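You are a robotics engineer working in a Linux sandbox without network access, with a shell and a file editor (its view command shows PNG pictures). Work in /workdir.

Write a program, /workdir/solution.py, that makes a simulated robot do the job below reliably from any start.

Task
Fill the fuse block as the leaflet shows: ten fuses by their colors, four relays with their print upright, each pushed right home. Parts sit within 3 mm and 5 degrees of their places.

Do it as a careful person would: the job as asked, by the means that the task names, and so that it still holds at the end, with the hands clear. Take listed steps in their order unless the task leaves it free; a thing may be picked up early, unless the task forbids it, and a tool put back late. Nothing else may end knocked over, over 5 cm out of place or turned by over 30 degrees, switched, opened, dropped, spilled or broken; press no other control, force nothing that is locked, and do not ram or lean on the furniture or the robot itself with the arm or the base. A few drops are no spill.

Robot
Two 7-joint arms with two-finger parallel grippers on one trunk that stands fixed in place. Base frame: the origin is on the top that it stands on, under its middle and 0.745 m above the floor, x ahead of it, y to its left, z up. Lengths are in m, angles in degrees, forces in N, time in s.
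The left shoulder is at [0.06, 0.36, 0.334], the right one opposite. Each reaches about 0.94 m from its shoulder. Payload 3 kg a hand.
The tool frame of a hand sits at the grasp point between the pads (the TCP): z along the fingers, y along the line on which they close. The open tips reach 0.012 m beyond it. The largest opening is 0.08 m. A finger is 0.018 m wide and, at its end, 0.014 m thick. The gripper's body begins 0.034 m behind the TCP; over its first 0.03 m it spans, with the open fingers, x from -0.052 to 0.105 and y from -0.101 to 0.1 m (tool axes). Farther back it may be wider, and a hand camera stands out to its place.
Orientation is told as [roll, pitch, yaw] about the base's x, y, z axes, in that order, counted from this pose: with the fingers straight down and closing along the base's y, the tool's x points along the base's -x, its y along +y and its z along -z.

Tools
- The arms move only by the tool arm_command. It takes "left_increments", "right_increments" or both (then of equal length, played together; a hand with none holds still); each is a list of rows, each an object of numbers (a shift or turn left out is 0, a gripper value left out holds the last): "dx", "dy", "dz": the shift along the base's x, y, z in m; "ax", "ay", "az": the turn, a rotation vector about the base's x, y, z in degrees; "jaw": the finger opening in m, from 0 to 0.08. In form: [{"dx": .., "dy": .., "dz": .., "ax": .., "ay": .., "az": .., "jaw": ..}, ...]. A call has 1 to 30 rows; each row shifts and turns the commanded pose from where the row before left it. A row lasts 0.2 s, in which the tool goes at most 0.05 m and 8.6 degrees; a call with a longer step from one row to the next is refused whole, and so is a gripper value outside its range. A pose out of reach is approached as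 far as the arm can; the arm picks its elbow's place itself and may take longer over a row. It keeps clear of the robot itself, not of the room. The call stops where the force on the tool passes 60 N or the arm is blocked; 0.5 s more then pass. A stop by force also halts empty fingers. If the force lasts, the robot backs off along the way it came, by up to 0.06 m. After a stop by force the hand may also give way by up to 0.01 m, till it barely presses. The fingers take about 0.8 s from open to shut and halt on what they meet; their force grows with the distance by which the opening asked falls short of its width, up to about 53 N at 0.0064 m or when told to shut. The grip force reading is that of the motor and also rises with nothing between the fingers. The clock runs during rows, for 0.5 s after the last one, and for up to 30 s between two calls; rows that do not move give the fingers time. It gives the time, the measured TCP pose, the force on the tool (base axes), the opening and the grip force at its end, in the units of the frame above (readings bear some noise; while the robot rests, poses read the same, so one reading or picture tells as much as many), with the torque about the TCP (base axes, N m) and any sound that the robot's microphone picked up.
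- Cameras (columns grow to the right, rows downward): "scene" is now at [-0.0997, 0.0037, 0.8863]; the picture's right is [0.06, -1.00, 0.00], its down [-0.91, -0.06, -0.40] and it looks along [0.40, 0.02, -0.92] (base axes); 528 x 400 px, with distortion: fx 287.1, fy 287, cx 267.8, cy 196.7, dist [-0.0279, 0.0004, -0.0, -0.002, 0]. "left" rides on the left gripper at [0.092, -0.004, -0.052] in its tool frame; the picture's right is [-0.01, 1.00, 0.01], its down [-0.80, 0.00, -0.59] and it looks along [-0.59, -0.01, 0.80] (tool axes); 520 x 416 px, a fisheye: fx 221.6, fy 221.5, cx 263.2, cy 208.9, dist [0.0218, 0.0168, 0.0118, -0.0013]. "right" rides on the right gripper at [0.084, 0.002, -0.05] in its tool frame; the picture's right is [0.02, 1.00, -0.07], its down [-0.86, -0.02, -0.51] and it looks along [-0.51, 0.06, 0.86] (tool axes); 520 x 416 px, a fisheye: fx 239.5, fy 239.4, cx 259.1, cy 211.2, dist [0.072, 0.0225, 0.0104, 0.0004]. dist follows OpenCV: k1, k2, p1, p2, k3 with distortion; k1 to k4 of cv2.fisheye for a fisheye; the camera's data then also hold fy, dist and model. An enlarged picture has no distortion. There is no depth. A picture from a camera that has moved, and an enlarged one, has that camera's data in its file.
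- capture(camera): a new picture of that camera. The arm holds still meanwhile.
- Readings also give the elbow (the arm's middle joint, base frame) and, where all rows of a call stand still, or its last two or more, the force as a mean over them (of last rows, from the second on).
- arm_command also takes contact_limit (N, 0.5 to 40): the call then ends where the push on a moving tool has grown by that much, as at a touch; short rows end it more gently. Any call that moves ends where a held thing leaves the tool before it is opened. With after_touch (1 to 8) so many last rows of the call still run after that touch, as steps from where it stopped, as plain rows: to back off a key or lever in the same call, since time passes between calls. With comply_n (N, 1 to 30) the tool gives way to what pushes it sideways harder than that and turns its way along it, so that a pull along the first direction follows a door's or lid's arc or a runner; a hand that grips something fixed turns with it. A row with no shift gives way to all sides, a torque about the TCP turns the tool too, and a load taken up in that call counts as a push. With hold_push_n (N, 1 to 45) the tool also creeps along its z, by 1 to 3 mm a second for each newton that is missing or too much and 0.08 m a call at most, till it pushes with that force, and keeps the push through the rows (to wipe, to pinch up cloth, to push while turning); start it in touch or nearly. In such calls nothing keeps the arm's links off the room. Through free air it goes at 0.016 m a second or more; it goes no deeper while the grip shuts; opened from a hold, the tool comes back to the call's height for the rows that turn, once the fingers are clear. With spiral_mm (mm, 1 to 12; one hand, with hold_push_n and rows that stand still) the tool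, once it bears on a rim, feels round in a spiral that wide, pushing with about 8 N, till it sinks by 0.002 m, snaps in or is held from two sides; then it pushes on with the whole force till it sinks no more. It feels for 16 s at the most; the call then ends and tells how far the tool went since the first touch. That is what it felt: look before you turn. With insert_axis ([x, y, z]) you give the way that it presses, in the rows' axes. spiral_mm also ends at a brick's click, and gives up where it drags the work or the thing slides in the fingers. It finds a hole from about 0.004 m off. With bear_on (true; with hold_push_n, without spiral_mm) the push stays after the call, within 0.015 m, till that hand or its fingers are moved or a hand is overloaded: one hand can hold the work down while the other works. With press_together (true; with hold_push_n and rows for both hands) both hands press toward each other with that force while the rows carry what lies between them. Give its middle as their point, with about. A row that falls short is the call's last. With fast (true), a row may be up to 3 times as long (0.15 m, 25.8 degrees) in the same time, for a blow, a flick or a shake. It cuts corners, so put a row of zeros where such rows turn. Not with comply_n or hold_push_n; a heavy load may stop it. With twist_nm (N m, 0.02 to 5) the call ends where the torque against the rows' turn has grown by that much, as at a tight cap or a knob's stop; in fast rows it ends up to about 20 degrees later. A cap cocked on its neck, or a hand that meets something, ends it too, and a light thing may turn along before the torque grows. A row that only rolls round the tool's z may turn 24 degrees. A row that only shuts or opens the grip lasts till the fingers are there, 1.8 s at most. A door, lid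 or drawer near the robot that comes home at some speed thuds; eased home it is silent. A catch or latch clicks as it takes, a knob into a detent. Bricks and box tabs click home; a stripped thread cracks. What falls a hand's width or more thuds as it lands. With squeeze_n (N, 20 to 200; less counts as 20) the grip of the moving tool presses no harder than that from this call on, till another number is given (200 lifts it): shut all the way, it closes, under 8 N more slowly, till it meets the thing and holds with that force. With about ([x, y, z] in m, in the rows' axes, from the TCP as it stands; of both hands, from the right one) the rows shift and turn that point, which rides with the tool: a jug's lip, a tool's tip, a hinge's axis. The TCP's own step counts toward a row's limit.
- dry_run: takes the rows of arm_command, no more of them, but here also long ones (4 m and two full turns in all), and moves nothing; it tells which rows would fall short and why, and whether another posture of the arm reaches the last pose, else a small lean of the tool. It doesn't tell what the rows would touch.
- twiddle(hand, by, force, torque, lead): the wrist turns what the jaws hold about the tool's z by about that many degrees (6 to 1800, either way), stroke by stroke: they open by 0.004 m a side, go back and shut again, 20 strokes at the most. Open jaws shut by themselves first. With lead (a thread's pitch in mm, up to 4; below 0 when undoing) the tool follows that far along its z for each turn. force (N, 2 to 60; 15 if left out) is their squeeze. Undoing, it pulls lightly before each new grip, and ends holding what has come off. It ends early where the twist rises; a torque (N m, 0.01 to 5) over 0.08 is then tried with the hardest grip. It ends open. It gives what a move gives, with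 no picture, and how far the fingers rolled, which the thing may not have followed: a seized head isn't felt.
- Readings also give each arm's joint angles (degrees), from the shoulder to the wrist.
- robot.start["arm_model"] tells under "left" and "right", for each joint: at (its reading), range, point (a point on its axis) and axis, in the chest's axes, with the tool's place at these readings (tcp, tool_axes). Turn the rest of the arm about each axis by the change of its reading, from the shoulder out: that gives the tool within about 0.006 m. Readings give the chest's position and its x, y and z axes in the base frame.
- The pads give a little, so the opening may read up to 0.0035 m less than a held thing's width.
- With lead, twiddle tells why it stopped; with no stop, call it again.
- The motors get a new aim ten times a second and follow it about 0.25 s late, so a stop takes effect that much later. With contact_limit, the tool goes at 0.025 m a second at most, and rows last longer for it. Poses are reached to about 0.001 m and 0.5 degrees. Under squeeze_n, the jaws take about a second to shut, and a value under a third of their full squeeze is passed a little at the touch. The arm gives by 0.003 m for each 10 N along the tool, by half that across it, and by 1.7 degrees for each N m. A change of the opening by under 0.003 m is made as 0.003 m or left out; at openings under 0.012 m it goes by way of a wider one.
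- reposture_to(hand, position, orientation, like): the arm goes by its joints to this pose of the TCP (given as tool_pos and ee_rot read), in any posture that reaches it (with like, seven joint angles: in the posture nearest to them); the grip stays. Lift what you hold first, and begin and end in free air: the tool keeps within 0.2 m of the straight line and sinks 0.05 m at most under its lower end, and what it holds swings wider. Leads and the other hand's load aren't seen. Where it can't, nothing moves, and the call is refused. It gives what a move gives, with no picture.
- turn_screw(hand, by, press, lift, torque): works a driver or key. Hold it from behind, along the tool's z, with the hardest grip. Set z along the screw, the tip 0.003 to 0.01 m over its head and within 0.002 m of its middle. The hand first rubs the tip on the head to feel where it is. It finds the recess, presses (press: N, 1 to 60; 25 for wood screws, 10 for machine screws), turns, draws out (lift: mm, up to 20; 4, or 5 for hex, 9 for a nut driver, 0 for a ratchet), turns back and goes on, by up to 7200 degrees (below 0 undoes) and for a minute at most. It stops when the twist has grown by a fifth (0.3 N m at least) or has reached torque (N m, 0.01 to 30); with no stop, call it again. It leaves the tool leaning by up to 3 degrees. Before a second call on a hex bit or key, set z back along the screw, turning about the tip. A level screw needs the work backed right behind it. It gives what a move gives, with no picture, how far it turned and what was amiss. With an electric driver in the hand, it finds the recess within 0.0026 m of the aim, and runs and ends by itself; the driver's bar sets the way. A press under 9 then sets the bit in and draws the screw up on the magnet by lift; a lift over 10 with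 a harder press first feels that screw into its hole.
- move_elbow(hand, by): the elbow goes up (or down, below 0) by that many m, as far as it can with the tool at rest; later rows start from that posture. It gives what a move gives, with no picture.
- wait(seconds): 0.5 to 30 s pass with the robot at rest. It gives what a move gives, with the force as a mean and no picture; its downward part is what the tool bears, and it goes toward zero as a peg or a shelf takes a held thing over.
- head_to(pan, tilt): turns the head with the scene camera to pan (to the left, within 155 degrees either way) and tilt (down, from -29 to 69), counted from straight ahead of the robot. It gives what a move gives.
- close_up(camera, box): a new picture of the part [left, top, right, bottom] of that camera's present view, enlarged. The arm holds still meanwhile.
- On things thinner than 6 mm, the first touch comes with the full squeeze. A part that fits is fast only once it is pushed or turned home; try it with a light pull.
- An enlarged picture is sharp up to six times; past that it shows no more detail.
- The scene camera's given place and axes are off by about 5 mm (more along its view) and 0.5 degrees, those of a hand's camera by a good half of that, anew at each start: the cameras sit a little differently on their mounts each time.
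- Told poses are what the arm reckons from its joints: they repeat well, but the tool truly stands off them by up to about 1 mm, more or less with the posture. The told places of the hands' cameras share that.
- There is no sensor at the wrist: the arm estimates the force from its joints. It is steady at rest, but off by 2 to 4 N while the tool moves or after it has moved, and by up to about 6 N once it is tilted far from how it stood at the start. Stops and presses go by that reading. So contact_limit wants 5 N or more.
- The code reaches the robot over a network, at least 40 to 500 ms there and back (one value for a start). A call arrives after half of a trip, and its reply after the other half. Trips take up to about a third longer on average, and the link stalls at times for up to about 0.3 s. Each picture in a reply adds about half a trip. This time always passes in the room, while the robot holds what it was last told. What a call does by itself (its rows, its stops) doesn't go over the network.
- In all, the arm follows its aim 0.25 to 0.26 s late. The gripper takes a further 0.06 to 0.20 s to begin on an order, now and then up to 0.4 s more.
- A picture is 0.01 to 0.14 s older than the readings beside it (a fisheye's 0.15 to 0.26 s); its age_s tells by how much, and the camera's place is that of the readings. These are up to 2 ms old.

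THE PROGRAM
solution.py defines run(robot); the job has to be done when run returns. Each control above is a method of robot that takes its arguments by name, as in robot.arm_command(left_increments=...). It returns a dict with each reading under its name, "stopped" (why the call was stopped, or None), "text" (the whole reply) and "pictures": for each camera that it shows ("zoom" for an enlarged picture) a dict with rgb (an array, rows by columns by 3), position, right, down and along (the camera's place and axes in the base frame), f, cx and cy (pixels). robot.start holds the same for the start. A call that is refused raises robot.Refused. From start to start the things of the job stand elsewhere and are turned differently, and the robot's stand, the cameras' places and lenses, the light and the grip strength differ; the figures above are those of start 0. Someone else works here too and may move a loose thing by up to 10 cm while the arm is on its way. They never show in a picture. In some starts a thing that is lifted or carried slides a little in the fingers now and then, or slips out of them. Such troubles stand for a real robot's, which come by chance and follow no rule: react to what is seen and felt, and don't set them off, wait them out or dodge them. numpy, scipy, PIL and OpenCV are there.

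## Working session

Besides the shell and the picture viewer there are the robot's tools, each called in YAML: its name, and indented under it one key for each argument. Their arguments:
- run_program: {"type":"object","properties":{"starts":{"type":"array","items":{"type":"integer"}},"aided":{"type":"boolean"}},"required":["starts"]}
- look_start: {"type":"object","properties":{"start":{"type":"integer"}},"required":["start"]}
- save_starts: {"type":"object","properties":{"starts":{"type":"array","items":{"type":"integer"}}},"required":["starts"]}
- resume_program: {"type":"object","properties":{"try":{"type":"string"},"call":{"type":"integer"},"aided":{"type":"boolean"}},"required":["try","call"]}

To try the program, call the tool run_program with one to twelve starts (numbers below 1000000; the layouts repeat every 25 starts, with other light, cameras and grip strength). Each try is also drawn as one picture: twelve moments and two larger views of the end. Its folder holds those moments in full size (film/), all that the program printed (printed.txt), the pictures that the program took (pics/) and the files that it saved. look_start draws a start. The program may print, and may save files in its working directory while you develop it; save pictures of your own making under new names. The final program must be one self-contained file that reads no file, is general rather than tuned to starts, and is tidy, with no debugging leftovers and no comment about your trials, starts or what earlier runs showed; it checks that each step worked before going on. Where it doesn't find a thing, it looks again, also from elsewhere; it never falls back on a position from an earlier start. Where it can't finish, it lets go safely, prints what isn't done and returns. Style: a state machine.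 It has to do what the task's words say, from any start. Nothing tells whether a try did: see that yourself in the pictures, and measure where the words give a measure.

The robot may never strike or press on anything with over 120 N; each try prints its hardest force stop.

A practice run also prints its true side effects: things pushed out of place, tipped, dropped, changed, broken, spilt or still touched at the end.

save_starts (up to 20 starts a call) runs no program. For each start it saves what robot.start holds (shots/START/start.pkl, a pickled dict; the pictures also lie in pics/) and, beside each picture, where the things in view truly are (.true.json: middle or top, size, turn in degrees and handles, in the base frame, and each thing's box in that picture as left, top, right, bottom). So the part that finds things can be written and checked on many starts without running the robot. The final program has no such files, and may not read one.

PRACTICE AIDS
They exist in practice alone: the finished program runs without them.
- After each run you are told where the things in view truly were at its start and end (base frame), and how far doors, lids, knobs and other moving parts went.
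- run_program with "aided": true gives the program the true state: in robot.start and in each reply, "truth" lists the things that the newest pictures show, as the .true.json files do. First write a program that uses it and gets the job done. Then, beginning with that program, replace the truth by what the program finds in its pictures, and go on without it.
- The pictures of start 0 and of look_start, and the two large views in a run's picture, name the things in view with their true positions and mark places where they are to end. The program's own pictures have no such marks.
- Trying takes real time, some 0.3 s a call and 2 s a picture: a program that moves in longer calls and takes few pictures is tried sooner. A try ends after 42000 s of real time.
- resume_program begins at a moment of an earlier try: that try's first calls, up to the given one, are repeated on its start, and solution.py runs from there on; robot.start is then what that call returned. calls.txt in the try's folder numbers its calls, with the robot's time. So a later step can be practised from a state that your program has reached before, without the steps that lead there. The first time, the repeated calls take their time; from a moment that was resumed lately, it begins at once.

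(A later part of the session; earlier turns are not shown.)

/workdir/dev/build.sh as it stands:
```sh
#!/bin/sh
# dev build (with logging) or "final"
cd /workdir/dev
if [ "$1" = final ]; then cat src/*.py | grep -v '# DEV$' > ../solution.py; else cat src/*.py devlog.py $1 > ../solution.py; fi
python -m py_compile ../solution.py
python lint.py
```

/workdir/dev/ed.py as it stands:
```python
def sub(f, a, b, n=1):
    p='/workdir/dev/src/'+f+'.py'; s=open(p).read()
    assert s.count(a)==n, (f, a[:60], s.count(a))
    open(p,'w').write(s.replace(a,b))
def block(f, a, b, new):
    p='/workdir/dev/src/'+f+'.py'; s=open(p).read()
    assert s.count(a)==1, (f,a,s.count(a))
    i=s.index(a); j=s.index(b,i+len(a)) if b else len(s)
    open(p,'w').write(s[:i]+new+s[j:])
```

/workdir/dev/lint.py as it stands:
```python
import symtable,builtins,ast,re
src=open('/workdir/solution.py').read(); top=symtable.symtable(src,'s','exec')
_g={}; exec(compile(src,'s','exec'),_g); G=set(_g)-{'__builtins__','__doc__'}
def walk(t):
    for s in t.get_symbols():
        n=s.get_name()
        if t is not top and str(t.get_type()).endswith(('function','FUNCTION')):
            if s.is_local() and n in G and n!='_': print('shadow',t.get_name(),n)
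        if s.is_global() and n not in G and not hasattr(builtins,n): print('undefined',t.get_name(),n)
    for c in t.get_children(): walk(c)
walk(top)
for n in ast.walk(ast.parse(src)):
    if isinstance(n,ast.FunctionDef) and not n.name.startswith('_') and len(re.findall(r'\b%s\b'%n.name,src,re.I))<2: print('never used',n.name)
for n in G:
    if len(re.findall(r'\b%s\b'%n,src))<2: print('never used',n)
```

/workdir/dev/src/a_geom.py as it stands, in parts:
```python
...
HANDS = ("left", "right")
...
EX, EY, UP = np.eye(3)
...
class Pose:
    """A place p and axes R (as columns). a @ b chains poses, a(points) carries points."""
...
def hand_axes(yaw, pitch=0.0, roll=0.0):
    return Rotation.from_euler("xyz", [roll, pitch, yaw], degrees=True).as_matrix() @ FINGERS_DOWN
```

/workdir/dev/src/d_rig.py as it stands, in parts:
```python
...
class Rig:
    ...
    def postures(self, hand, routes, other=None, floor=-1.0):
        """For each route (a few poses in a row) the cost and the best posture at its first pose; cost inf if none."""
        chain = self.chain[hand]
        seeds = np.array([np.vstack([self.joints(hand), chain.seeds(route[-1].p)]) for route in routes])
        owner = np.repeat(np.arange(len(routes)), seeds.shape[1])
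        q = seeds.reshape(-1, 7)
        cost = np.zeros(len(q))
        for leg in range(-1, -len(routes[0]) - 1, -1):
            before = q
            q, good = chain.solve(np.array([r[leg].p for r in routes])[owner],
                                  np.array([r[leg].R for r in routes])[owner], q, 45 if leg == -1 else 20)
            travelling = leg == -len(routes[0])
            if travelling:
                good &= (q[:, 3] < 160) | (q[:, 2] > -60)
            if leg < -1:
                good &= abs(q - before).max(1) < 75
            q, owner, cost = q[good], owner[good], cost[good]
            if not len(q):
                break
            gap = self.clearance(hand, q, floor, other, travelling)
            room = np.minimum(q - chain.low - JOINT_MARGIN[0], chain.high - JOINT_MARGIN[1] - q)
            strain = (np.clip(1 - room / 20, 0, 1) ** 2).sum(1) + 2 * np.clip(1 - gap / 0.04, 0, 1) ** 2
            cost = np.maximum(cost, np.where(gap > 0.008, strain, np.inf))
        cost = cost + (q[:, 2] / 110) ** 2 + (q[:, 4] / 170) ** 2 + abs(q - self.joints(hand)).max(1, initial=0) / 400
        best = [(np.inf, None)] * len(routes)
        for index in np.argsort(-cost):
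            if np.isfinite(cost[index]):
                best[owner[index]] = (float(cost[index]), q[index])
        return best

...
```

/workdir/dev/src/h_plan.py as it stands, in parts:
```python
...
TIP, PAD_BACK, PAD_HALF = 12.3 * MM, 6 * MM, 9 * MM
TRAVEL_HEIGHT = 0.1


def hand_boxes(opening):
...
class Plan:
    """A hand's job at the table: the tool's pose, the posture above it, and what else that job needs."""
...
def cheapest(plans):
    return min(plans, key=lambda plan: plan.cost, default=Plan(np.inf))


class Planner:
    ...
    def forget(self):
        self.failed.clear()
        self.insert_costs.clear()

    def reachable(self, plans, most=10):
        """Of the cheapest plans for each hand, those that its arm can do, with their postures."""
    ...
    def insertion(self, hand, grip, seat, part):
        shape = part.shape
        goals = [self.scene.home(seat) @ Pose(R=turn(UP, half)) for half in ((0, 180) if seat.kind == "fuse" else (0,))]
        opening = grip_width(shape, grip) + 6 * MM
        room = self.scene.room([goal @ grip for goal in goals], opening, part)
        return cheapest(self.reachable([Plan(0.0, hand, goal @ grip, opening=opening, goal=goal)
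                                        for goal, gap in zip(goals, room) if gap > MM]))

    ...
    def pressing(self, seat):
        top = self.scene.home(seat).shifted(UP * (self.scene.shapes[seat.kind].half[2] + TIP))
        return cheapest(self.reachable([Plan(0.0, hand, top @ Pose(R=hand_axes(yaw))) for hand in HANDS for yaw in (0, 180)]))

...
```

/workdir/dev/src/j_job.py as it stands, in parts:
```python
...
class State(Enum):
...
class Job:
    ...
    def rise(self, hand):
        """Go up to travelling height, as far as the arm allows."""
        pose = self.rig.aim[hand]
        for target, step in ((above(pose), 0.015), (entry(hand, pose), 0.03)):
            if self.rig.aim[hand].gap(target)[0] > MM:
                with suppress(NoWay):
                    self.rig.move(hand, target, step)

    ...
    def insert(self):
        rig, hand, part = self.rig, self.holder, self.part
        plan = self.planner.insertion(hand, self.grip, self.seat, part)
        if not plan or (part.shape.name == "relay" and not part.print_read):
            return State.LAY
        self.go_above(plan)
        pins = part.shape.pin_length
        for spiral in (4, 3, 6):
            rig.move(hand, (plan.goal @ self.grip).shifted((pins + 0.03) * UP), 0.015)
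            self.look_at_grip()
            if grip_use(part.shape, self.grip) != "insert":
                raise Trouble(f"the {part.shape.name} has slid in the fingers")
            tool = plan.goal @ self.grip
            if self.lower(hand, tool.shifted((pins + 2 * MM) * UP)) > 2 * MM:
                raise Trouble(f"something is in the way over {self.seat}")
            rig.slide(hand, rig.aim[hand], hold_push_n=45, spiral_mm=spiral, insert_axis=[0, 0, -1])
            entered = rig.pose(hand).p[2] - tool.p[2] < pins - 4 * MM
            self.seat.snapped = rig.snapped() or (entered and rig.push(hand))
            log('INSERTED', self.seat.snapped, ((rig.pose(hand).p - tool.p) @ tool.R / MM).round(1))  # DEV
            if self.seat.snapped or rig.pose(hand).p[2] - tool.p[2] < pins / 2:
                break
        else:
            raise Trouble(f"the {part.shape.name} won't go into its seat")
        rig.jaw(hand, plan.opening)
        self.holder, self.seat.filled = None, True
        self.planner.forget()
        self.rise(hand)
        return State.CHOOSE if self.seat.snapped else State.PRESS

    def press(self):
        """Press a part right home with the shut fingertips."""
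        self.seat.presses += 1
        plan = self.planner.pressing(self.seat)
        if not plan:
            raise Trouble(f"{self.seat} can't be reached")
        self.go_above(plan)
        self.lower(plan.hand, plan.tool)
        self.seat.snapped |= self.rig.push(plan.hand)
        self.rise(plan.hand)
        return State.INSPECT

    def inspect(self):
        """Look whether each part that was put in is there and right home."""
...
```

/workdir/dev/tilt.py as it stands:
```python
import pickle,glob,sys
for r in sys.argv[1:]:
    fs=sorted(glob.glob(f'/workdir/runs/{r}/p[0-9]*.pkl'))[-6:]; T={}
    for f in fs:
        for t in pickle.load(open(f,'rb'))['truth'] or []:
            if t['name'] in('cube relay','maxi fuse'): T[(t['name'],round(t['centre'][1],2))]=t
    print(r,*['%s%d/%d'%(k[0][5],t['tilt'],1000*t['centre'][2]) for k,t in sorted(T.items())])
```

```bash
cd /workdir/dev; python - <<'E'
from ed import *
sub('d_rig','''            if leg < -1:
                good &= abs(q - before).max(1) < 75
            q, owner, cost = q[good], owner[good], cost[good]
''','''            swing = abs(q - before).max(1) * (leg < -1)
            good &= swing < 75
            q, owner, cost, swing = q[good], owner[good], cost[good], swing[good]
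''')
sub('d_rig','''+ 2 * np.clip(1 - gap / 0.04, 0, 1) ** 2
''','''+ 2 * np.clip(1 - gap / 0.04, 0, 1) ** 2
            strain += (np.maximum(swing - 20, 0) / 40) ** 2
''')
sub('h_plan','''[Plan(0.0, hand, goal @ grip, opening=opening, goal=goal)''','''[Plan(0.0, hand, goal @ grip, opening=opening, goal=goal, shift=-GIVE * UP)''')
sub('h_plan','''        return cheapest(self.reachable([Plan(0.0, hand, top @ Pose(R=hand_axes(yaw))) for hand in HANDS for yaw in (0, 180)]))''',
'''        yaws = range(0, 360, 180 if seat.kind == "fuse" else 90)
        return cheapest(self.reachable([Plan(0.0, hand, top @ Pose(R=hand_axes(yaw)), shift=-GIVE * UP) for hand in HANDS for yaw in yaws]))''')
sub('h_plan','''TRAVEL_HEIGHT = 0.1
''','''TRAVEL_HEIGHT = 0.1
GIVE = 0.014  # how far the arm gives under a firm push
''')
sub('j_job','''        return State.CHOOSE if self.seat.snapped else State.PRESS
''','''        # A relay can snap in a little askew; a press on its top sets it flat.
        return State.CHOOSE if self.seat.snapped and self.seat.kind == "fuse" else State.PRESS
''')
sub('j_job','''        self.rise(plan.hand)
        return State.INSPECT
''','''        self.rise(plan.hand)
        self.planner.forget()
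        return State.CHOOSE if self.seat.snapped else State.INSPECT
''')
E
./build.sh | grep -v "undefined top"; cat src/e_block.py
```

```text
# ---------------------------------------------------------------- the block and the leaflet

# The block's frame: origin on its top amid the fuse row, x to the right along that row, y toward the relays.
BLOCK_HEIGHT = 0.0403
BLOCK_MIDDLE, BLOCK_HALF = np.array([0, 0.026, -0.02]), np.array([0.121, 0.066, 0.02])
SEATS = {"relay": np.array([[(i - 1.5) * 0.056, 0.0579, 0] for i in range(4)]),
         "fuse": np.array([[(i - 4.5) * 0.022, 0, 0] for i in range(10)])}
# The outlines printed round the slots: x, y, width, length.
SLOTS = np.array([[x, y + dy * MM, 3.3 * MM, 10.2 * MM] for x, y, _ in SEATS["fuse"] for dy in (-8.2, 8.2)]
                 + [[x + dx * MM, y + dy * MM, w * MM, h * MM] for x, y, _ in SEATS["relay"] for dx, dy, w, h in
                    ((-8.4, 0, 3.1, 8.3), (8.4, 0, 3.1, 8.3), (0, 8.6, 8.3, 3.1), (0, -6.4, 3.1, 8.3))])
SLOT_MIDDLES = np.c_[SLOTS[:, :2], np.zeros(len(SLOTS))]
SHEET_SIZE, SHEET_LEAN = np.array([0.42, 0.306]), 60.0
PLAN_PANEL = (0.62, 0.66, 1.02, 1.0)


@dataclass
class Block:
    pose: Pose
    scale: float = 1.0

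    @property
    def table(self):
        return self.pose.p[2] - BLOCK_HEIGHT * self.scale

    @property
    def boxes(self):
        """The body, the four lugs and the three cable stubs."""
        pieces = [(BLOCK_MIDDLE, BLOCK_HALF + [2 * MM, 2 * MM, 0])]
        pieces += [(BLOCK_MIDDLE + [x, y, -0.016], [0.012, 0.011, 0.004]) for x, y in grid((-0.098, 0.098), (-0.076, 0.076))]
        pieces += [(BLOCK_MIDDLE + [x, 0.072, -0.005], [0.01, 0.008, 0.015]) for x in (-0.049, 0, 0.049)]
        return [Box(Pose(self.at(middle), self.pose.R), np.array(half) * self.scale) for middle, half in pieces]

    def at(self, points):
        return self.pose(np.asarray(points) * self.scale)


def plane(pose, xs, ys):
    """Points of a plane as an image: xs along its rows, ys down its columns."""
    return pose.p + np.asarray(xs)[None, :, None] * pose.R[:, 0] + np.asarray(ys)[:, None, None] * pose.R[:, 1]


def span(half, step):
    count = int(round(half / step))
    return np.arange(-count, count + 1) * step


def blur(image, sigma):
    return cv2.GaussianBlur(np.asarray(image, np.float32), (0, 0), sigma)


def best_match(image, template):
    """How well a template fits at best, and there its shift (column, row) from the middle of the image."""
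    scores = cv2.matchTemplate(np.asarray(image, np.float32), np.asarray(template, np.float32), cv2.TM_CCOEFF_NORMED)
    _, score, _, (col, row) = cv2.minMaxLoc(scores[1:-1, 1:-1])
    near = scores[row:row + 3, col:col + 3]
    fine = [np.clip((a - c) / min(2 * (a - 2 * b + c), -1e-9), -1, 1) for a, b, c in (near[1], near[:, 1])]
    return score, np.array([col, row]) + 1 + fine - (np.array(scores.shape[::-1]) - 1) / 2


def outlines(xs, ys, slots, width):
    off = [np.maximum(abs(xs[None] - x) - w / 2, abs(ys[:, None] - y) - h / 2) for x, y, w, h in slots]
    return np.exp(-(np.min(off, 0) / width) ** 2)


def spot_block(picture):
    """A rough place of the block in a wide picture: a colourless, dark slab with rows of light print."""
    step = 3 * MM
    xs, ys = span(0.135, step), span(0.08, step) + BLOCK_MIDDLE[1]
    inside = (abs(xs[None]) < BLOCK_HALF[0]) & (abs(ys[:, None] - BLOCK_MIDDLE[1]) < BLOCK_HALF[1])
    ratings = (abs(xs[None]) < 0.108) & (abs(ys[:, None] + 0.025) < 0.007)
    marks = ratings + 0.7 * outlines(xs, ys, SLOTS, 2 * MM)
    template = blur(np.dstack([marks, 0.4 * inside, 0.3 * (inside - 0.6 * marks)]), 1)
    gray = picture.rgb.mean(-1).astype(np.float32)
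    ground = cv2.morphologyEx(gray, cv2.MORPH_OPEN, np.ones((7, 7)))
    tint = np.log(blur(picture.rgb, 1) + 10)
    tint = tint[..., 0] - tint[..., 2]
    cues = np.dstack([np.clip(2 * np.log((gray + 20) / (ground + 20)), 0, 1) * (abs(tint) < 0.35),
                      np.clip(0.5 - tint, 0, 0.4), np.clip(0.5 * (1 - ground / 150), 0, 0.3)])
    found = []
    for yaw, scale in grid(np.arange(-135, -44, 3), (0.93, 0.98, 1.03)):
        guess = Block(Pose([0.33, picture.pose.p[1], 0.035], turn(UP, yaw)), scale)
        image = sample(cues, picture.pixels(guess.at(plane(Pose(), span(0.4, step), span(0.25, step)))))
        score, shift = best_match(image, template)
        found.append((score, Block(Pose(guess.at([*(shift * step - BLOCK_MIDDLE[:2]), 0]), guess.pose.R), scale)))
    return max(found, key=lambda item: item[0])[1]


def match_slots(picture, block, reach=0.018):
    """Find the slots' outlines within reach of where block puts them. Returns the block as seen, slots, pixels."""
    step = 0.8 * MM
    template = outlines(span(0.11, step), span(0.042, step) + 0.028, SLOTS, 1.2 * MM)
    found = []
    for yaw, scale in grid(span(4, 1), block.scale + span(0.1, 0.0125)):
        guess = Block(block.pose @ Pose(R=turn(UP, yaw)), scale)
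        points = guess.at(plane(Pose(), span(0.11 + reach, step), span(0.042 + reach, step) + 0.028))
        image = picture.sample(points).mean(-1)
        image = np.clip(np.log((blur(image, 0.8) + 10) / (cv2.erode(image, np.ones((9, 9))) + 10)), 0, 0.6)
        score, shift = best_match(image, template)
        found.append((score, Block(Pose(guess.at([*shift * step, 0]), guess.pose.R), scale)))
    block = max(found, key=lambda item: item[0])[1]
    step, slots, pixels = 0.2 * MM, [], []
    near, wide = span(7 * MM, step), span(9.4 * MM, step)
    for index, (x, y, w, h) in enumerate(SLOTS):
        points = block.at(plane(Pose(), x + wide, y + wide))
        if picture.shows(points).all():
            rim = outlines(near, near, [(0, 0, w, h)], 0.7 * MM)
            shining = np.maximum(rim, (abs(near[None]) < w / 2) & (abs(near[:, None]) < h / 2))
            image = picture.sample(points).mean(-1)
            score, shift = max(best_match(image, rim), best_match(image, shining), key=lambda item: item[0])
            if score > 0.6 and abs(shift).max() < 10:
                slots.append(index)
                pixels.append(picture.pixels(block.at([x + shift[0] * step, y + shift[1] * step, 0])))
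    return block, np.array(slots, int), np.array(pixels)


def white_of_print(picture, block):
    """The camera's colour cast, from the ratings that are printed in white on the block."""
    strip = picture.sample(block.at(plane(Pose(), span(0.108, 0.5 * MM), span(0.008, 0.5 * MM) - 0.025))).reshape(-1, 3)
    colour = strip[strip.max(1) <= max(245, np.median(strip.max(1)))].mean(0)
    return colour / colour.mean()


def calibrate(sightings, block, mounts):
    """Fit the block and both cameras' errors to sightings (picture, slots, pixels). Returns the block and the misfit."""
    def apply(x):
        for mount, error in zip(mounts, x[5:].reshape(-1, 6)):
            mount.error = Pose(error[:3] * MM, turn(error[3:], 1))
        return Block(block.pose @ Pose(x[:3] * MM, turn(UP, x[3])), block.scale + x[4] / 100)

    def misfit(x):
        guess, out = apply(x), []
        for picture, slots, pixels in sightings:
            points = guess.at(SLOT_MIDDLES[slots])
            out.append(((picture.pixels(points) - pixels) / picture.f * 0.25 / MM).ravel())
        return np.concatenate(out + [(x[5:].reshape(-1, 6) / [3, 3, 4, 0.3, 0.3, 0.3]).ravel()])

    fit = least_squares(misfit, np.zeros(5 + 6 * len(mounts)), loss="soft_l1", f_scale=0.6)
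    return apply(fit.x), np.median(abs(fit.fun)) * MM


@dataclass
class Sheet:
    """A leaflet. Its frame: origin amid the lower edge, x to the right, y up the sheet."""
    pose: Pose
    size: np.ndarray
    score: float

    @property
    def box(self):
        half = np.array([self.size[0] / 2 + 0.008, self.size[1] / 2 + 0.008, 0.06])
        return Box(self.pose @ Pose([0, self.size[1] / 2, 0.004 - half[2]]), half)

    def part(self, left, top, right, bottom, step=None):
        """Points over a part of the sheet, given in shares of its width and height; without step, its corners."""
        x0, x1 = (np.array([left, right]) - 0.5) * self.size[0]
        y0, y1 = (1 - np.array([top, bottom])) * self.size[1]
        if step is None:
            return plane(self.pose, [x0, x1], [y0, y1]).reshape(-1, 3)
        return plane(self.pose, np.arange(x0, x1, step), np.arange(y0, y1, -step))


def spot_sheets(pictures, table):
    """The leaflets: light rectangles that stand on the table and lean back."""
    step, found = 4 * MM, []
    xs, ys = span(0.95, step), np.arange(-4, 92) * step
    grays = [np.log(blur(p.rgb.min(-1), 0.7) + 20) for p in pictures]
    for yaw, x in grid(np.arange(-116, -63, 2), np.arange(0.2, 0.9, 0.006)):
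        frame = Pose([x, 0, table], turn(UP, yaw) @ turn(EX, SHEET_LEAN))
        foot = plane(frame, xs, [0])[0]
        cols = np.flatnonzero(abs(foot[:, 0] - 0.53) < 0.15)
        cols = cols[(cols > 64) & (cols < len(xs) - 65)]
        if not len(cols):
            continue
        first = cols[0] - 64
        points = plane(frame, xs[first:cols[-1] + 65:4], ys[::4])
        shape = (4 * points.shape[1] - 3, 4 * points.shape[0] - 3)
        places = np.stack(np.meshgrid(np.arange(shape[0]) / 4, np.arange(shape[1]) / 4), -1)
        across = up = 0
        for picture, gray in zip(pictures, grays):
            weight = np.exp(-((foot[first:first + shape[0], 1] - picture.pose.p[1]) / 0.3) ** 2)
            weight /= sum(np.exp(-((foot[first:first + shape[0], 1] - p.pose.p[1]) / 0.3) ** 2) for p in pictures)
            image = sample(gray, sample(picture.pixels(points), places))
            across = across + weight * np.tanh((np.roll(image, -1, 1) - np.roll(image, 1, 1)) / 0.2)
            up = up + weight * np.tanh((np.roll(image, -1, 0) - np.roll(image, 1, 0)) / 0.2)
        across, up, at = np.cumsum(across, 0), np.cumsum(up, 1), cols - first
        for w in range(46, 60):
            h = 4 + int(round(2 * w * SHEET_SIZE[1] / SHEET_SIZE[0]))
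            sides = np.array([(across[h, at - w] - across[4, at - w]) / (h - 4),
                              (across[4, at + w] - across[h, at + w]) / (h - 4),
                              (up[4, at + w] - up[4, at - w]) / (2 * w), (up[h, at - w] - up[h, at + w]) / (2 * w)])
            score = sides.mean(0)
            best = score.argmax()
            found.append(Sheet(Pose(foot[cols[best]], frame.R), SHEET_SIZE * 2 * w * step / SHEET_SIZE[0], score[best]))
    sheets = []
    for sheet in sorted(found, key=lambda s: -s.score):
        if sheet.score > 0.65 and all(np.linalg.norm(sheet.pose.p - s.pose.p) > 0.38 for s in sheets):
            sheets.append(sheet)
    return sheets
```

run_program:
  starts: [101,122,103,112]
  aided: true

```text
start 101: the program ran to its end; ended at 1840 s after 1224 calls; force stops 1, the hardest at 60 N; side effects: maxi fuse4 is still touched; picture: runs/025_start101/film.png
truly, at the start (base frame, m): maxi fuse middle [0.222, -0.238, -0.006], turned -30.0 degrees; maxi fuse middle [0.289, -0.11, -0.006], turned 177.0 degrees; maxi fuse middle [0.364, -0.291, 0.012], turned 173.0 degrees; maxi fuse middle [0.367, -0.267, 0.012], turned -7.0 degrees; maxi fuse middle [0.302, -0.283, 0.012], turned 173.0 degrees; maxi fuse middle [0.501, -0.221, -0.006], turned -169.0 degrees; maxi fuse middle [0.509, -0.123, -0.006], turned -142.0 degrees; maxi fuse middle [0.444, -0.18, -0.006], turned 124.0 degrees; maxi fuse middle [0.308, -0.236, 0.012], turned 172.0 degrees; maxi fuse middle [0.305, -0.26, 0.012], turned -2.0 degrees; cube relay middle [0.225, -0.524, 0.004], turned 3.0 degrees; cube relay middle [0.22, -0.688, 0.004], turned -168.0 degrees; cube relay middle [0.305, -0.626, 0.004], turned -127.0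 degrees; cube relay middle [0.398, -0.752, 0.004], turned -23.0 degrees; leaflet middle [0.616, 0.189, 0.122], turned -84.0 degrees; fuse holder middle [0.339, -0.24, -0.001], turned -97.0 degrees
truly, at the end (base frame, m): 
Not done: relay 1 from the left; relay 2 from the left; relay 3 from the left; relay 4 from the left; fuse 2 from the left; fuse 5 from the left; fuse 9 from the left; fuse 4 from the left; fuse 7 from the left; fuse 1 from the left; fuse 8 from the left; fuse 6 from the left; fuse 3 from the left; fuse 10 from the left

start 122: the program ran to its end; ended at 2455 s after 1230 calls; force stops 4, the hardest at 68 N; side effects: none; picture: runs/025_start122/film.png
truly, at the start (base frame, m): maxi fuse middle [0.174, -0.124, -0.003], turned -93.0 degrees; maxi fuse middle [0.152, -0.176, -0.003], turned -103.0 degrees; maxi fuse middle [0.177, -0.275, -0.003], turned 156.0 degrees; maxi fuse middle [0.274, -0.203, 0.014], turned 179.0 degrees; maxi fuse middle [0.274, -0.226, 0.014], turned 179.0 degrees; maxi fuse middle [0.277, -0.075, -0.003], turned 9.0 degrees; maxi fuse middle [0.39, -0.125, -0.003], turned 4.0 degrees; maxi fuse middle [0.388, -0.172, -0.003], turned 110.0 degrees; maxi fuse middle [0.387, -0.238, -0.003], turned 150.0 degrees; maxi fuse middle [0.331, -0.263, -0.003], turned 170.0 degrees; cube relay middle [0.178, -0.476, 0.006], turned -131.0 degrees; cube relay middle [0.134, -0.584, 0.006], turned -142.0 degrees; cube relay middle [0.369, -0.536, 0.006], turned 148.0 degrees; cube relay middle [0.473, -0.651, 0.006], turned 43.0 degrees; outlet nut middle [0.507, -0.014, -0.001], turned -130.0 degrees; relay holder middle [0.308, -0.621, 0.001], turned -108.0 degrees
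truly, at the end (base frame, m): maxi fuse middle [0.287, -0.328, 0.034], turned 179.0 degrees; maxi fuse middle [0.286, -0.389, 0.035], turned 179.0 degrees; maxi fuse middle [0.284, -0.471, 0.035], turned 179.0 degrees; maxi fuse middle [0.285, -0.43, 0.035], turned -1.0 degrees; maxi fuse middle [0.286, -0.369, 0.035], turned -1.0 degrees; maxi fuse middle [0.288, -0.307, 0.035], turned 179.0 degrees; maxi fuse middle [0.285, -0.451, 0.035], turned 179.0 degrees; maxi fuse middle [0.286, -0.41, 0.035], turned 179.0 degrees; maxi fuse middle [0.287, -0.348, 0.035], turned 179.0 degrees; maxi fuse middle [0.284, -0.492, 0.035], turned -1.0 degrees; cube relay middle [0.339, -0.427, 0.037], turned -1.0 degrees; cube relay middle [0.338, -0.479, 0.037], turned -2.0 degrees; cube relay middle [0.342, -0.322, 0.037], turned -1.0 degrees; cube relay middle [0.341, -0.375, 0.037], turned -2.0 degrees; relay holder middle [0.308, -0.621, 0.001], turned -108.0 degrees; carrier gasket middle [0.44, 0.463, -0.003], turned -93.0 degrees
Done: all fuses and relays are right home.

start 103: the program ran to its end; ended at 1972 s after 1240 calls; force stops 3, the hardest at 84 N; side effects: cube relay0 on the floor; picture: runs/025_start103/film.png
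truly, at the start (base frame, m): maxi fuse middle [0.177, 0.133, -0.005], turned 96.0 degrees; maxi fuse middle [0.201, -0.058, -0.005], turned -122.0 degrees; maxi fuse middle [0.195, 0.056, -0.005], turned -8.0 degrees; maxi fuse middle [0.26, 0.008, -0.005], turned 126.0 degrees; maxi fuse middle [0.42, 0.043, -0.005], turned -27.0 degrees; maxi fuse middle [0.34, 0.101, 0.013], turned -1.0 degrees; maxi fuse middle [0.34, 0.077, 0.013], turned 179.0 degrees; maxi fuse middle [0.34, 0.125, 0.013], turned -4.0 degrees; maxi fuse middle [0.36, 0.006, -0.005], turned 178.0 degrees; cube relay middle [0.18, -0.232, 0.005], turned 77.0 degrees; cube relay middle [0.185, -0.319, 0.005], turned -101.0 degrees; cube relay middle [0.432, -0.284, 0.005], turned 111.0 degrees; cube relay middle [0.395, -0.395, 0.005], turned -67.0 degrees; outlet nut middle [0.421, 0.243, -0.003], turned -67.0 degrees; rusty thermostat middle [0.341, 0.256, 0.023], turned -94.0 degrees; outlet nut middle [0.477, 0.396, -0.003], turned -148.0 degrees
truly, at the end (base frame, m): maxi fuse middle [0.297, -0.117, 0.034], turned 179.0 degrees; maxi fuse middle [0.297, -0.054, 0.034], turned 179.0 degrees; maxi fuse middle [0.295, -0.202, 0.034], turned 179.0 degrees; maxi fuse middle [0.297, -0.096, 0.034], turned 179.0 degrees; maxi fuse middle [0.296, -0.159, 0.034], turned 179.0 degrees; maxi fuse middle [0.296, -0.181, 0.034], turned 179.0 degrees; maxi fuse middle [0.298, -0.032, 0.034], turned -1.0 degrees; maxi fuse middle [0.296, -0.138, 0.034], turned 179.0 degrees; maxi fuse middle [0.295, -0.223, 0.034], turned -1.0 degrees; maxi fuse middle [0.297, -0.075, 0.034], turned 179.0 degrees; cube relay middle [0.352, -0.156, 0.037], turned -1.0 degrees; cube relay middle [0.623, -0.791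, -0.735], turned -167.0 degrees; cube relay middle [0.351, -0.209, 0.037], turned -1.0 degrees; cube relay middle [0.353, -0.102, 0.037], turned -1.0 degrees; scrap dish middle [0.318, 0.711, 0.006], turned -96.0 degrees; water outlet middle [0.449, 0.504, 0.015], turned -50.0 degrees
Done: all fuses and relays are right home.

start 112: the program ran to its end; ended at 1473 s after 747 calls; force stops 2, the hardest at 64 N; side effects: none; picture: runs/025_start112/film.png
truly, at the start (base frame, m): maxi fuse middle [0.216, 0.235, -0.001], turned 136.0 degrees; maxi fuse middle [0.371, 0.072, 0.017], turned -12.0 degrees; maxi fuse middle [0.143, 0.031, -0.001], turned 74.0 degrees; maxi fuse middle [0.223, 0.038, -0.001], turned -164.0 degrees; maxi fuse middle [0.322, 0.043, -0.001], turned -26.0 degrees; maxi fuse middle [0.444, 0.214, -0.001], turned -6.0 degrees; maxi fuse middle [0.447, 0.093, -0.001], turned -110.0 degrees; maxi fuse middle [0.325, 0.156, 0.017], turned -12.0 degrees; maxi fuse middle [0.376, 0.095, 0.017], turned 164.0 degrees; maxi fuse middle [0.382, 0.119, 0.017], turned 168.0 degrees; cube relay middle [0.218, -0.243, 0.008], turned -94.0 degrees; cube relay middle [0.25, -0.374, 0.008], turned 60.0 degrees; cube relay middle [0.334, -0.241, 0.008], turned -38.0 degrees; cube relay middle [0.314, -0.386, 0.008], turned -8.0 degrees; leaflet middle [0.626, -0.119, 0.138], turned -100.0 degrees; outlet nut middle [0.504, 0.286, 0.001], turned -53.0 degrees
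truly, at the end (base frame, m): maxi fuse middle [0.321, -0.085, 0.038], turned 179.0 degrees; maxi fuse middle [0.322, -0.021, 0.038], turned -1.0 degrees; maxi fuse middle [0.32, -0.17, 0.038], turned 179.0 degrees; maxi fuse middle [0.322, -0.063, 0.038], turned 179.0 degrees; maxi fuse middle [0.321, -0.127, 0.038], turned 179.0 degrees; maxi fuse middle [0.323, 0.0, 0.038], turned -1.0 degrees; maxi fuse middle [0.32, -0.148, 0.038], turned 179.0 degrees; maxi fuse middle [0.321, -0.106, 0.038], turned -1.0 degrees; maxi fuse middle [0.322, -0.042, 0.038], turned 179.0 degrees; maxi fuse middle [0.319, -0.191, 0.038], turned 179.0 degrees; cube relay middle [0.377, -0.123, 0.041], turned -1.0 degrees; cube relay middle [0.376, -0.177, 0.041], turned -1.0 degrees; cube relay middle [0.378, -0.015, 0.041], turned -1.0 degrees; cube relay middle [0.377, -0.069, 0.041], turned -1.0 degrees; scrap dish middle [0.361, 0.77, 0.009], turned -107.0 degrees; water outlet middle [0.481, 0.493, 0.019], turned -78.0 degrees
Done: all fuses and relays are right home.
```

```bash
cd /workdir/runs; r=025_start101; grep -nE "TROUBLE|PLAN|INSERTED|SEAT |CAL" $r/log.txt | cut -c1-170 | head -30; grep -n "force" $r/log.txt | cut -c1-330 | head -5; r=025_start103; grep -nE "TROUBLE|PLAN|INSERTED|SEAT |CAL" $r/log.txt | cut -c1-150; grep -n "force" $r/log.txt | cut -c1-330
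```

```text
26:CAL 5 [ 0.3531 -0.4645  0.0281] -0.009657855981200874 0.9364574413272418 0.00019418098003140793 [(array([-0.,  0.,  0.]), array([-0.,  0.,  0.])), (array([ 0.0042,  0.
37:CAL 3 [ 0.3529 -0.4645  0.0282] -0.009776672205532223 0.9412439839584731 0.0001894749695793523 [(array([-0.0002, -0.0027,  0.0022]), array([-0.33,  0.17,  0.03])), (ar
294:PLAN relay 1 from the left  move right 3.1 [ 0.308 -0.622  0.003] [0. 0. 0.]
332:PLAN relay 1 from the left  fit right 6.4 [ 0.224 -0.687  0.003] [0. 0. 0.]
344:TROUBLE PICK stopped in row 6 (right hand): the held thing left the tool; the commanded pose is now the measured one
458:PLAN relay 1 from the left  fit right 6.7 [ 0.19  -0.673  0.003] [0. 0. 0.]
510:PLAN relay 1 from the left  fit left 1.0 [ 0.171 -0.176  0.013] [0. 0. 0.]
520:TROUBLE PICK the relay isn't where it was seen
629:PLAN relay 1 from the left  fit left 1.0 [ 0.171 -0.177  0.012] [0. 0. 0.]
658:INSERTED True [-1.7 -0.5  0.5]
681:PLAN relay 2 from the left  move right 3.8 [ 0.393 -0.751  0.003] [0. 0. 0.]
697:TROUBLE LAY the right arm has no clear way
701:TROUBLE LAY the right arm has no clear way
717:TROUBLE LAY the right hand falls short
722:TROUBLE LAY the right arm has no clear way
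743:PLAN relay 2 from the left  fit left 0.8 [ 0.2   -0.015  0.002] [0. 0. 0.]
790:INSERTED True [-1.7  0.2  1.9]
811:PLAN relay 3 from the left  move right 5.8 [ 0.219 -0.525  0.003] [0. 0. 0.]
823:TROUBLE PICK stopped in row 5 (right hand): the held thing left the tool; the commanded pose is now the measured one
908:PLAN relay 3 from the left  move right 6.0 [ 0.216 -0.523  0.003] [0. 0. 0.]
916:TROUBLE PICK the relay isn't where it was seen
1321:PLAN relay 3 from the left  move right 7.6 [ 0.216 -0.524  0.003] [0. 0. 0.]
1355:PLAN relay 3 from the left  fit left 0.9 [ 0.171 -0.174  0.002] [0. 0. 0.]
1399:INSERTED True [-1.5 -0.5  1.7]
1420:PLAN relay 4 from the left  fit right 0.8 [ 0.399 -0.379  0.042] [0. 0. 0.]
1444:INSERTED True [-0.2 -1.   0.8]
1466:PLAN fuse 2 from the left  wipe left 7.1 [ 0.29  -0.104 -0.006] [-0.092 -0.038  0.   ]
1492:PLAN fuse 2 from the left  fit left 1.2 [ 0.198 -0.143 -0.005] [0. 0. 0.]
1548:INSERTED False [ -0.6   0.  -15.7]
1556:INSERTED False [  0.5   2.5 -10.4]
797:   #587 908.7 arm_c r [0.404, -0.4312, 0.0652] [0.2, 0.2, 6.6] 0.0 [2.4, 2.9, 2.1] [-13, 6, 1, 163, 0, 9, -18]  stopped in row 12 (right hand): the force on the tool passed its limit at 60 N 
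26:CAL 5 [ 0.2968 -0.127   0.0289] -0.009924301253376566 0.9642371709848901 9.917792582632376e-05 [(array([ 0.,  0., -0.]), array([-0., -0., -0.])), (
46:CAL 5 [ 0.2964 -0.1275  0.0298] -0.009080682579918186 0.9644312682026361 0.00019247731287753132 [(array([ 0.0026, -0.0003,  0.0061]), array([0.08, 
354:PLAN relay 3 from the left early move left 4.1 [ 0.178 -0.237  0.003] [0. 0. 0.]
389:PLAN fuse 7 from the left early move left 5.1 [ 0.265  0.011 -0.006] [0. 0. 0.]
424:PLAN relay 1 from the left  pinch left 8.5 [ 0.186 -0.314  0.003] [ 0.035 -0.035  0.   ]
504:PLAN relay 1 from the left  fit left 0.4 [ 0.434 -0.289  0.004] [0. 0. 0.]
549:INSERTED False [ 1.1  0.8 -9.7]
557:INSERTED False [-0.7  0.4 -8.4]
565:INSERTED True [ 1.2  1.3 -0.7]
587:PLAN relay 2 from the left  fit right 1.3 [ 0.393 -0.39   0.005] [0. 0. 0.]
633:INSERTED True [-1.1 -0.5  0.3]
657:PLAN relay 3 from the left  fit right 1.2 [0.116 0.082 0.004] [0. 0. 0.]
704:INSERTED True [-0.5 -0.2  1. ]
728:PLAN relay 4 from the left  move right 7.9 [ 0.207 -0.398  0.004] [0. 0. 0.]
763:PLAN relay 4 from the left  fit left 1.2 [ 0.1   -0.088  0.005] [0. 0. 0.]
1113:PLAN relay 4 from the left  fit left 0.3 [ 0.355 -0.048  0.043] [0. 0. 0.]
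1139:INSERTED True [-0.1  0.5  1.1]
1164:PLAN fuse 2 from the left  fit right 1.5 [ 0.183  0.133 -0.005] [0. 0. 0.]
1212:INSERTED True [-0.  -0.7  0.1]
1216:PLAN fuse 5 from the left  move left 5.1 [ 0.102 -0.005 -0.006] [0. 0. 0.]
1248:PLAN fuse 5 from the left  fit right 0.9 [ 0.18   0.144 -0.005] [0. 0. 0.]
1295:INSERTED True [-0.1  0.1 -0.1]
1299:PLAN fuse 9 from the left  fit right 2.7 [ 0.195 -0.054 -0.005] [0. 0. 0.]
1343:INSERTED True [-0.6  0.2  0.5]
1347:PLAN fuse 4 from the left  fit right 1.1 [ 0.194  0.049 -0.006] [0. 0. 0.]
1391:INSERTED True [-0.4  0.4  0.7]
1395:PLAN fuse 7 from the left  fit left 1.7 [ 0.179 -0.137 -0.005] [0. 0. 0.]
1439:INSERTED True [-0.1  1.6  0.9]
1443:PLAN fuse 1 from the left  fit left 0.6 [0.34  0.101 0.018] [0. 0. 0.]
1470:INSERTED True [-0.   0.4  0.4]
1474:PLAN fuse 8 from the left  move left 3.3 [ 0.417  0.037 -0.005] [0. 0. 0.]
1503:PLAN fuse 8 from the left  fit right 1.1 [ 0.179  0.092 -0.005] [0. 0. 0.]
1547:INSERTED True [-0.6  0.4  0.2]
1551:PLAN fuse 6 from the left  fit left 0.4 [0.34  0.077 0.02 ] [0. 0. 0.]
1575:INSERTED True [-0.9  0.1  0.5]
1579:PLAN fuse 3 from the left  move right 3.5 [ 0.36   0.012 -0.005] [0. 0. 0.]
1614:PLAN fuse 3 from the left  fit right 0.9 [ 0.181  0.071 -0.006] [0. 0. 0.]
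1660:INSERTED True [-0.3 -0.4 -0.1]
1664:PLAN fuse 10 from the left  fit left 0.8 [0.34  0.125 0.019] [0. 0. 0.]
1688:INSERTED True [-0.7  0.1  0.4]
1703:SEAT relay 1 from the left 0.13 [ 1.1  2.1 -3.2]
1704:SEAT relay 2 from the left 0.67 [ 0.2 -0.1 -0.4]
1705:SEAT fuse 2 from the left 0.57 [ 0.   0.  -0.5]
1706:SEAT fuse 5 from the left 0.53 [ 0.2 -0.1 -0.2]
1707:SEAT fuse 4 from the left 0.53 [ 0.2 -0.  -0.3]
1708:SEAT fuse 1 from the left 0.58 [ 0.5  0.  -0.9]
1709:SEAT fuse 3 from the left 0.58 [ 0.2 -0.1 -0.1]
1716:SEAT relay 3 from the left 0.52 [ 0.2  0.4 -0.6]
1717:SEAT relay 4 from the left 0.54 [ 0.2  0.2 -0.3]
1718:SEAT fuse 9 from the left 0.54 [ 0.2  0.3 -0. ]
1719:SEAT fuse 7 from the left 0.55 [ 0.2  0.5 -0.5]
1720:SEAT fuse 8 from the left 0.58 [ 0.1  0.4 -0.6]
1721:SEAT fuse 6 from the left 0.49 [ 0.3  0.3 -0.1]
1722:SEAT fuse 10 from the left 0.59 [ 0.2  0.3 -0.1]
548:   #414 654.4 arm_c r [0.3522, -0.0481, 0.0669] [0.9, -1.0, -2.0] 0.026 [-1.4, -0.9, 1.2] [47, 13, 0, 151, 0, 13, 49]  the right went: [-0.0014, 0.001, -0.0009] | stopped in row 1 (right hand): the force on the tool passed its limit at 60 N 
556:   #418 659.2 arm_c r [0.3535, -0.0486, 0.0647] [0.7, -1.3, -1.5] 0.0262 [0.7, -1.2, 0.8] [47, 14, 0, 151, -1, 13, 49]  stopped in row 1 (right hand): the force on the tool passed its limit at 84 N 
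632:   #472 745.4 arm_c l [0.3543, -0.102, 0.056] [0.1, 2.2, -1.2] 0.026 [0.6, 0.5, 0.8] [64, 28, -6, 125, 10, 27, 48]  the left went: [0.0, -0.0003, -0.0078] | heard: snap | stopped in row 1 (left hand): the force on the tool passed its limit at 60 N 
```

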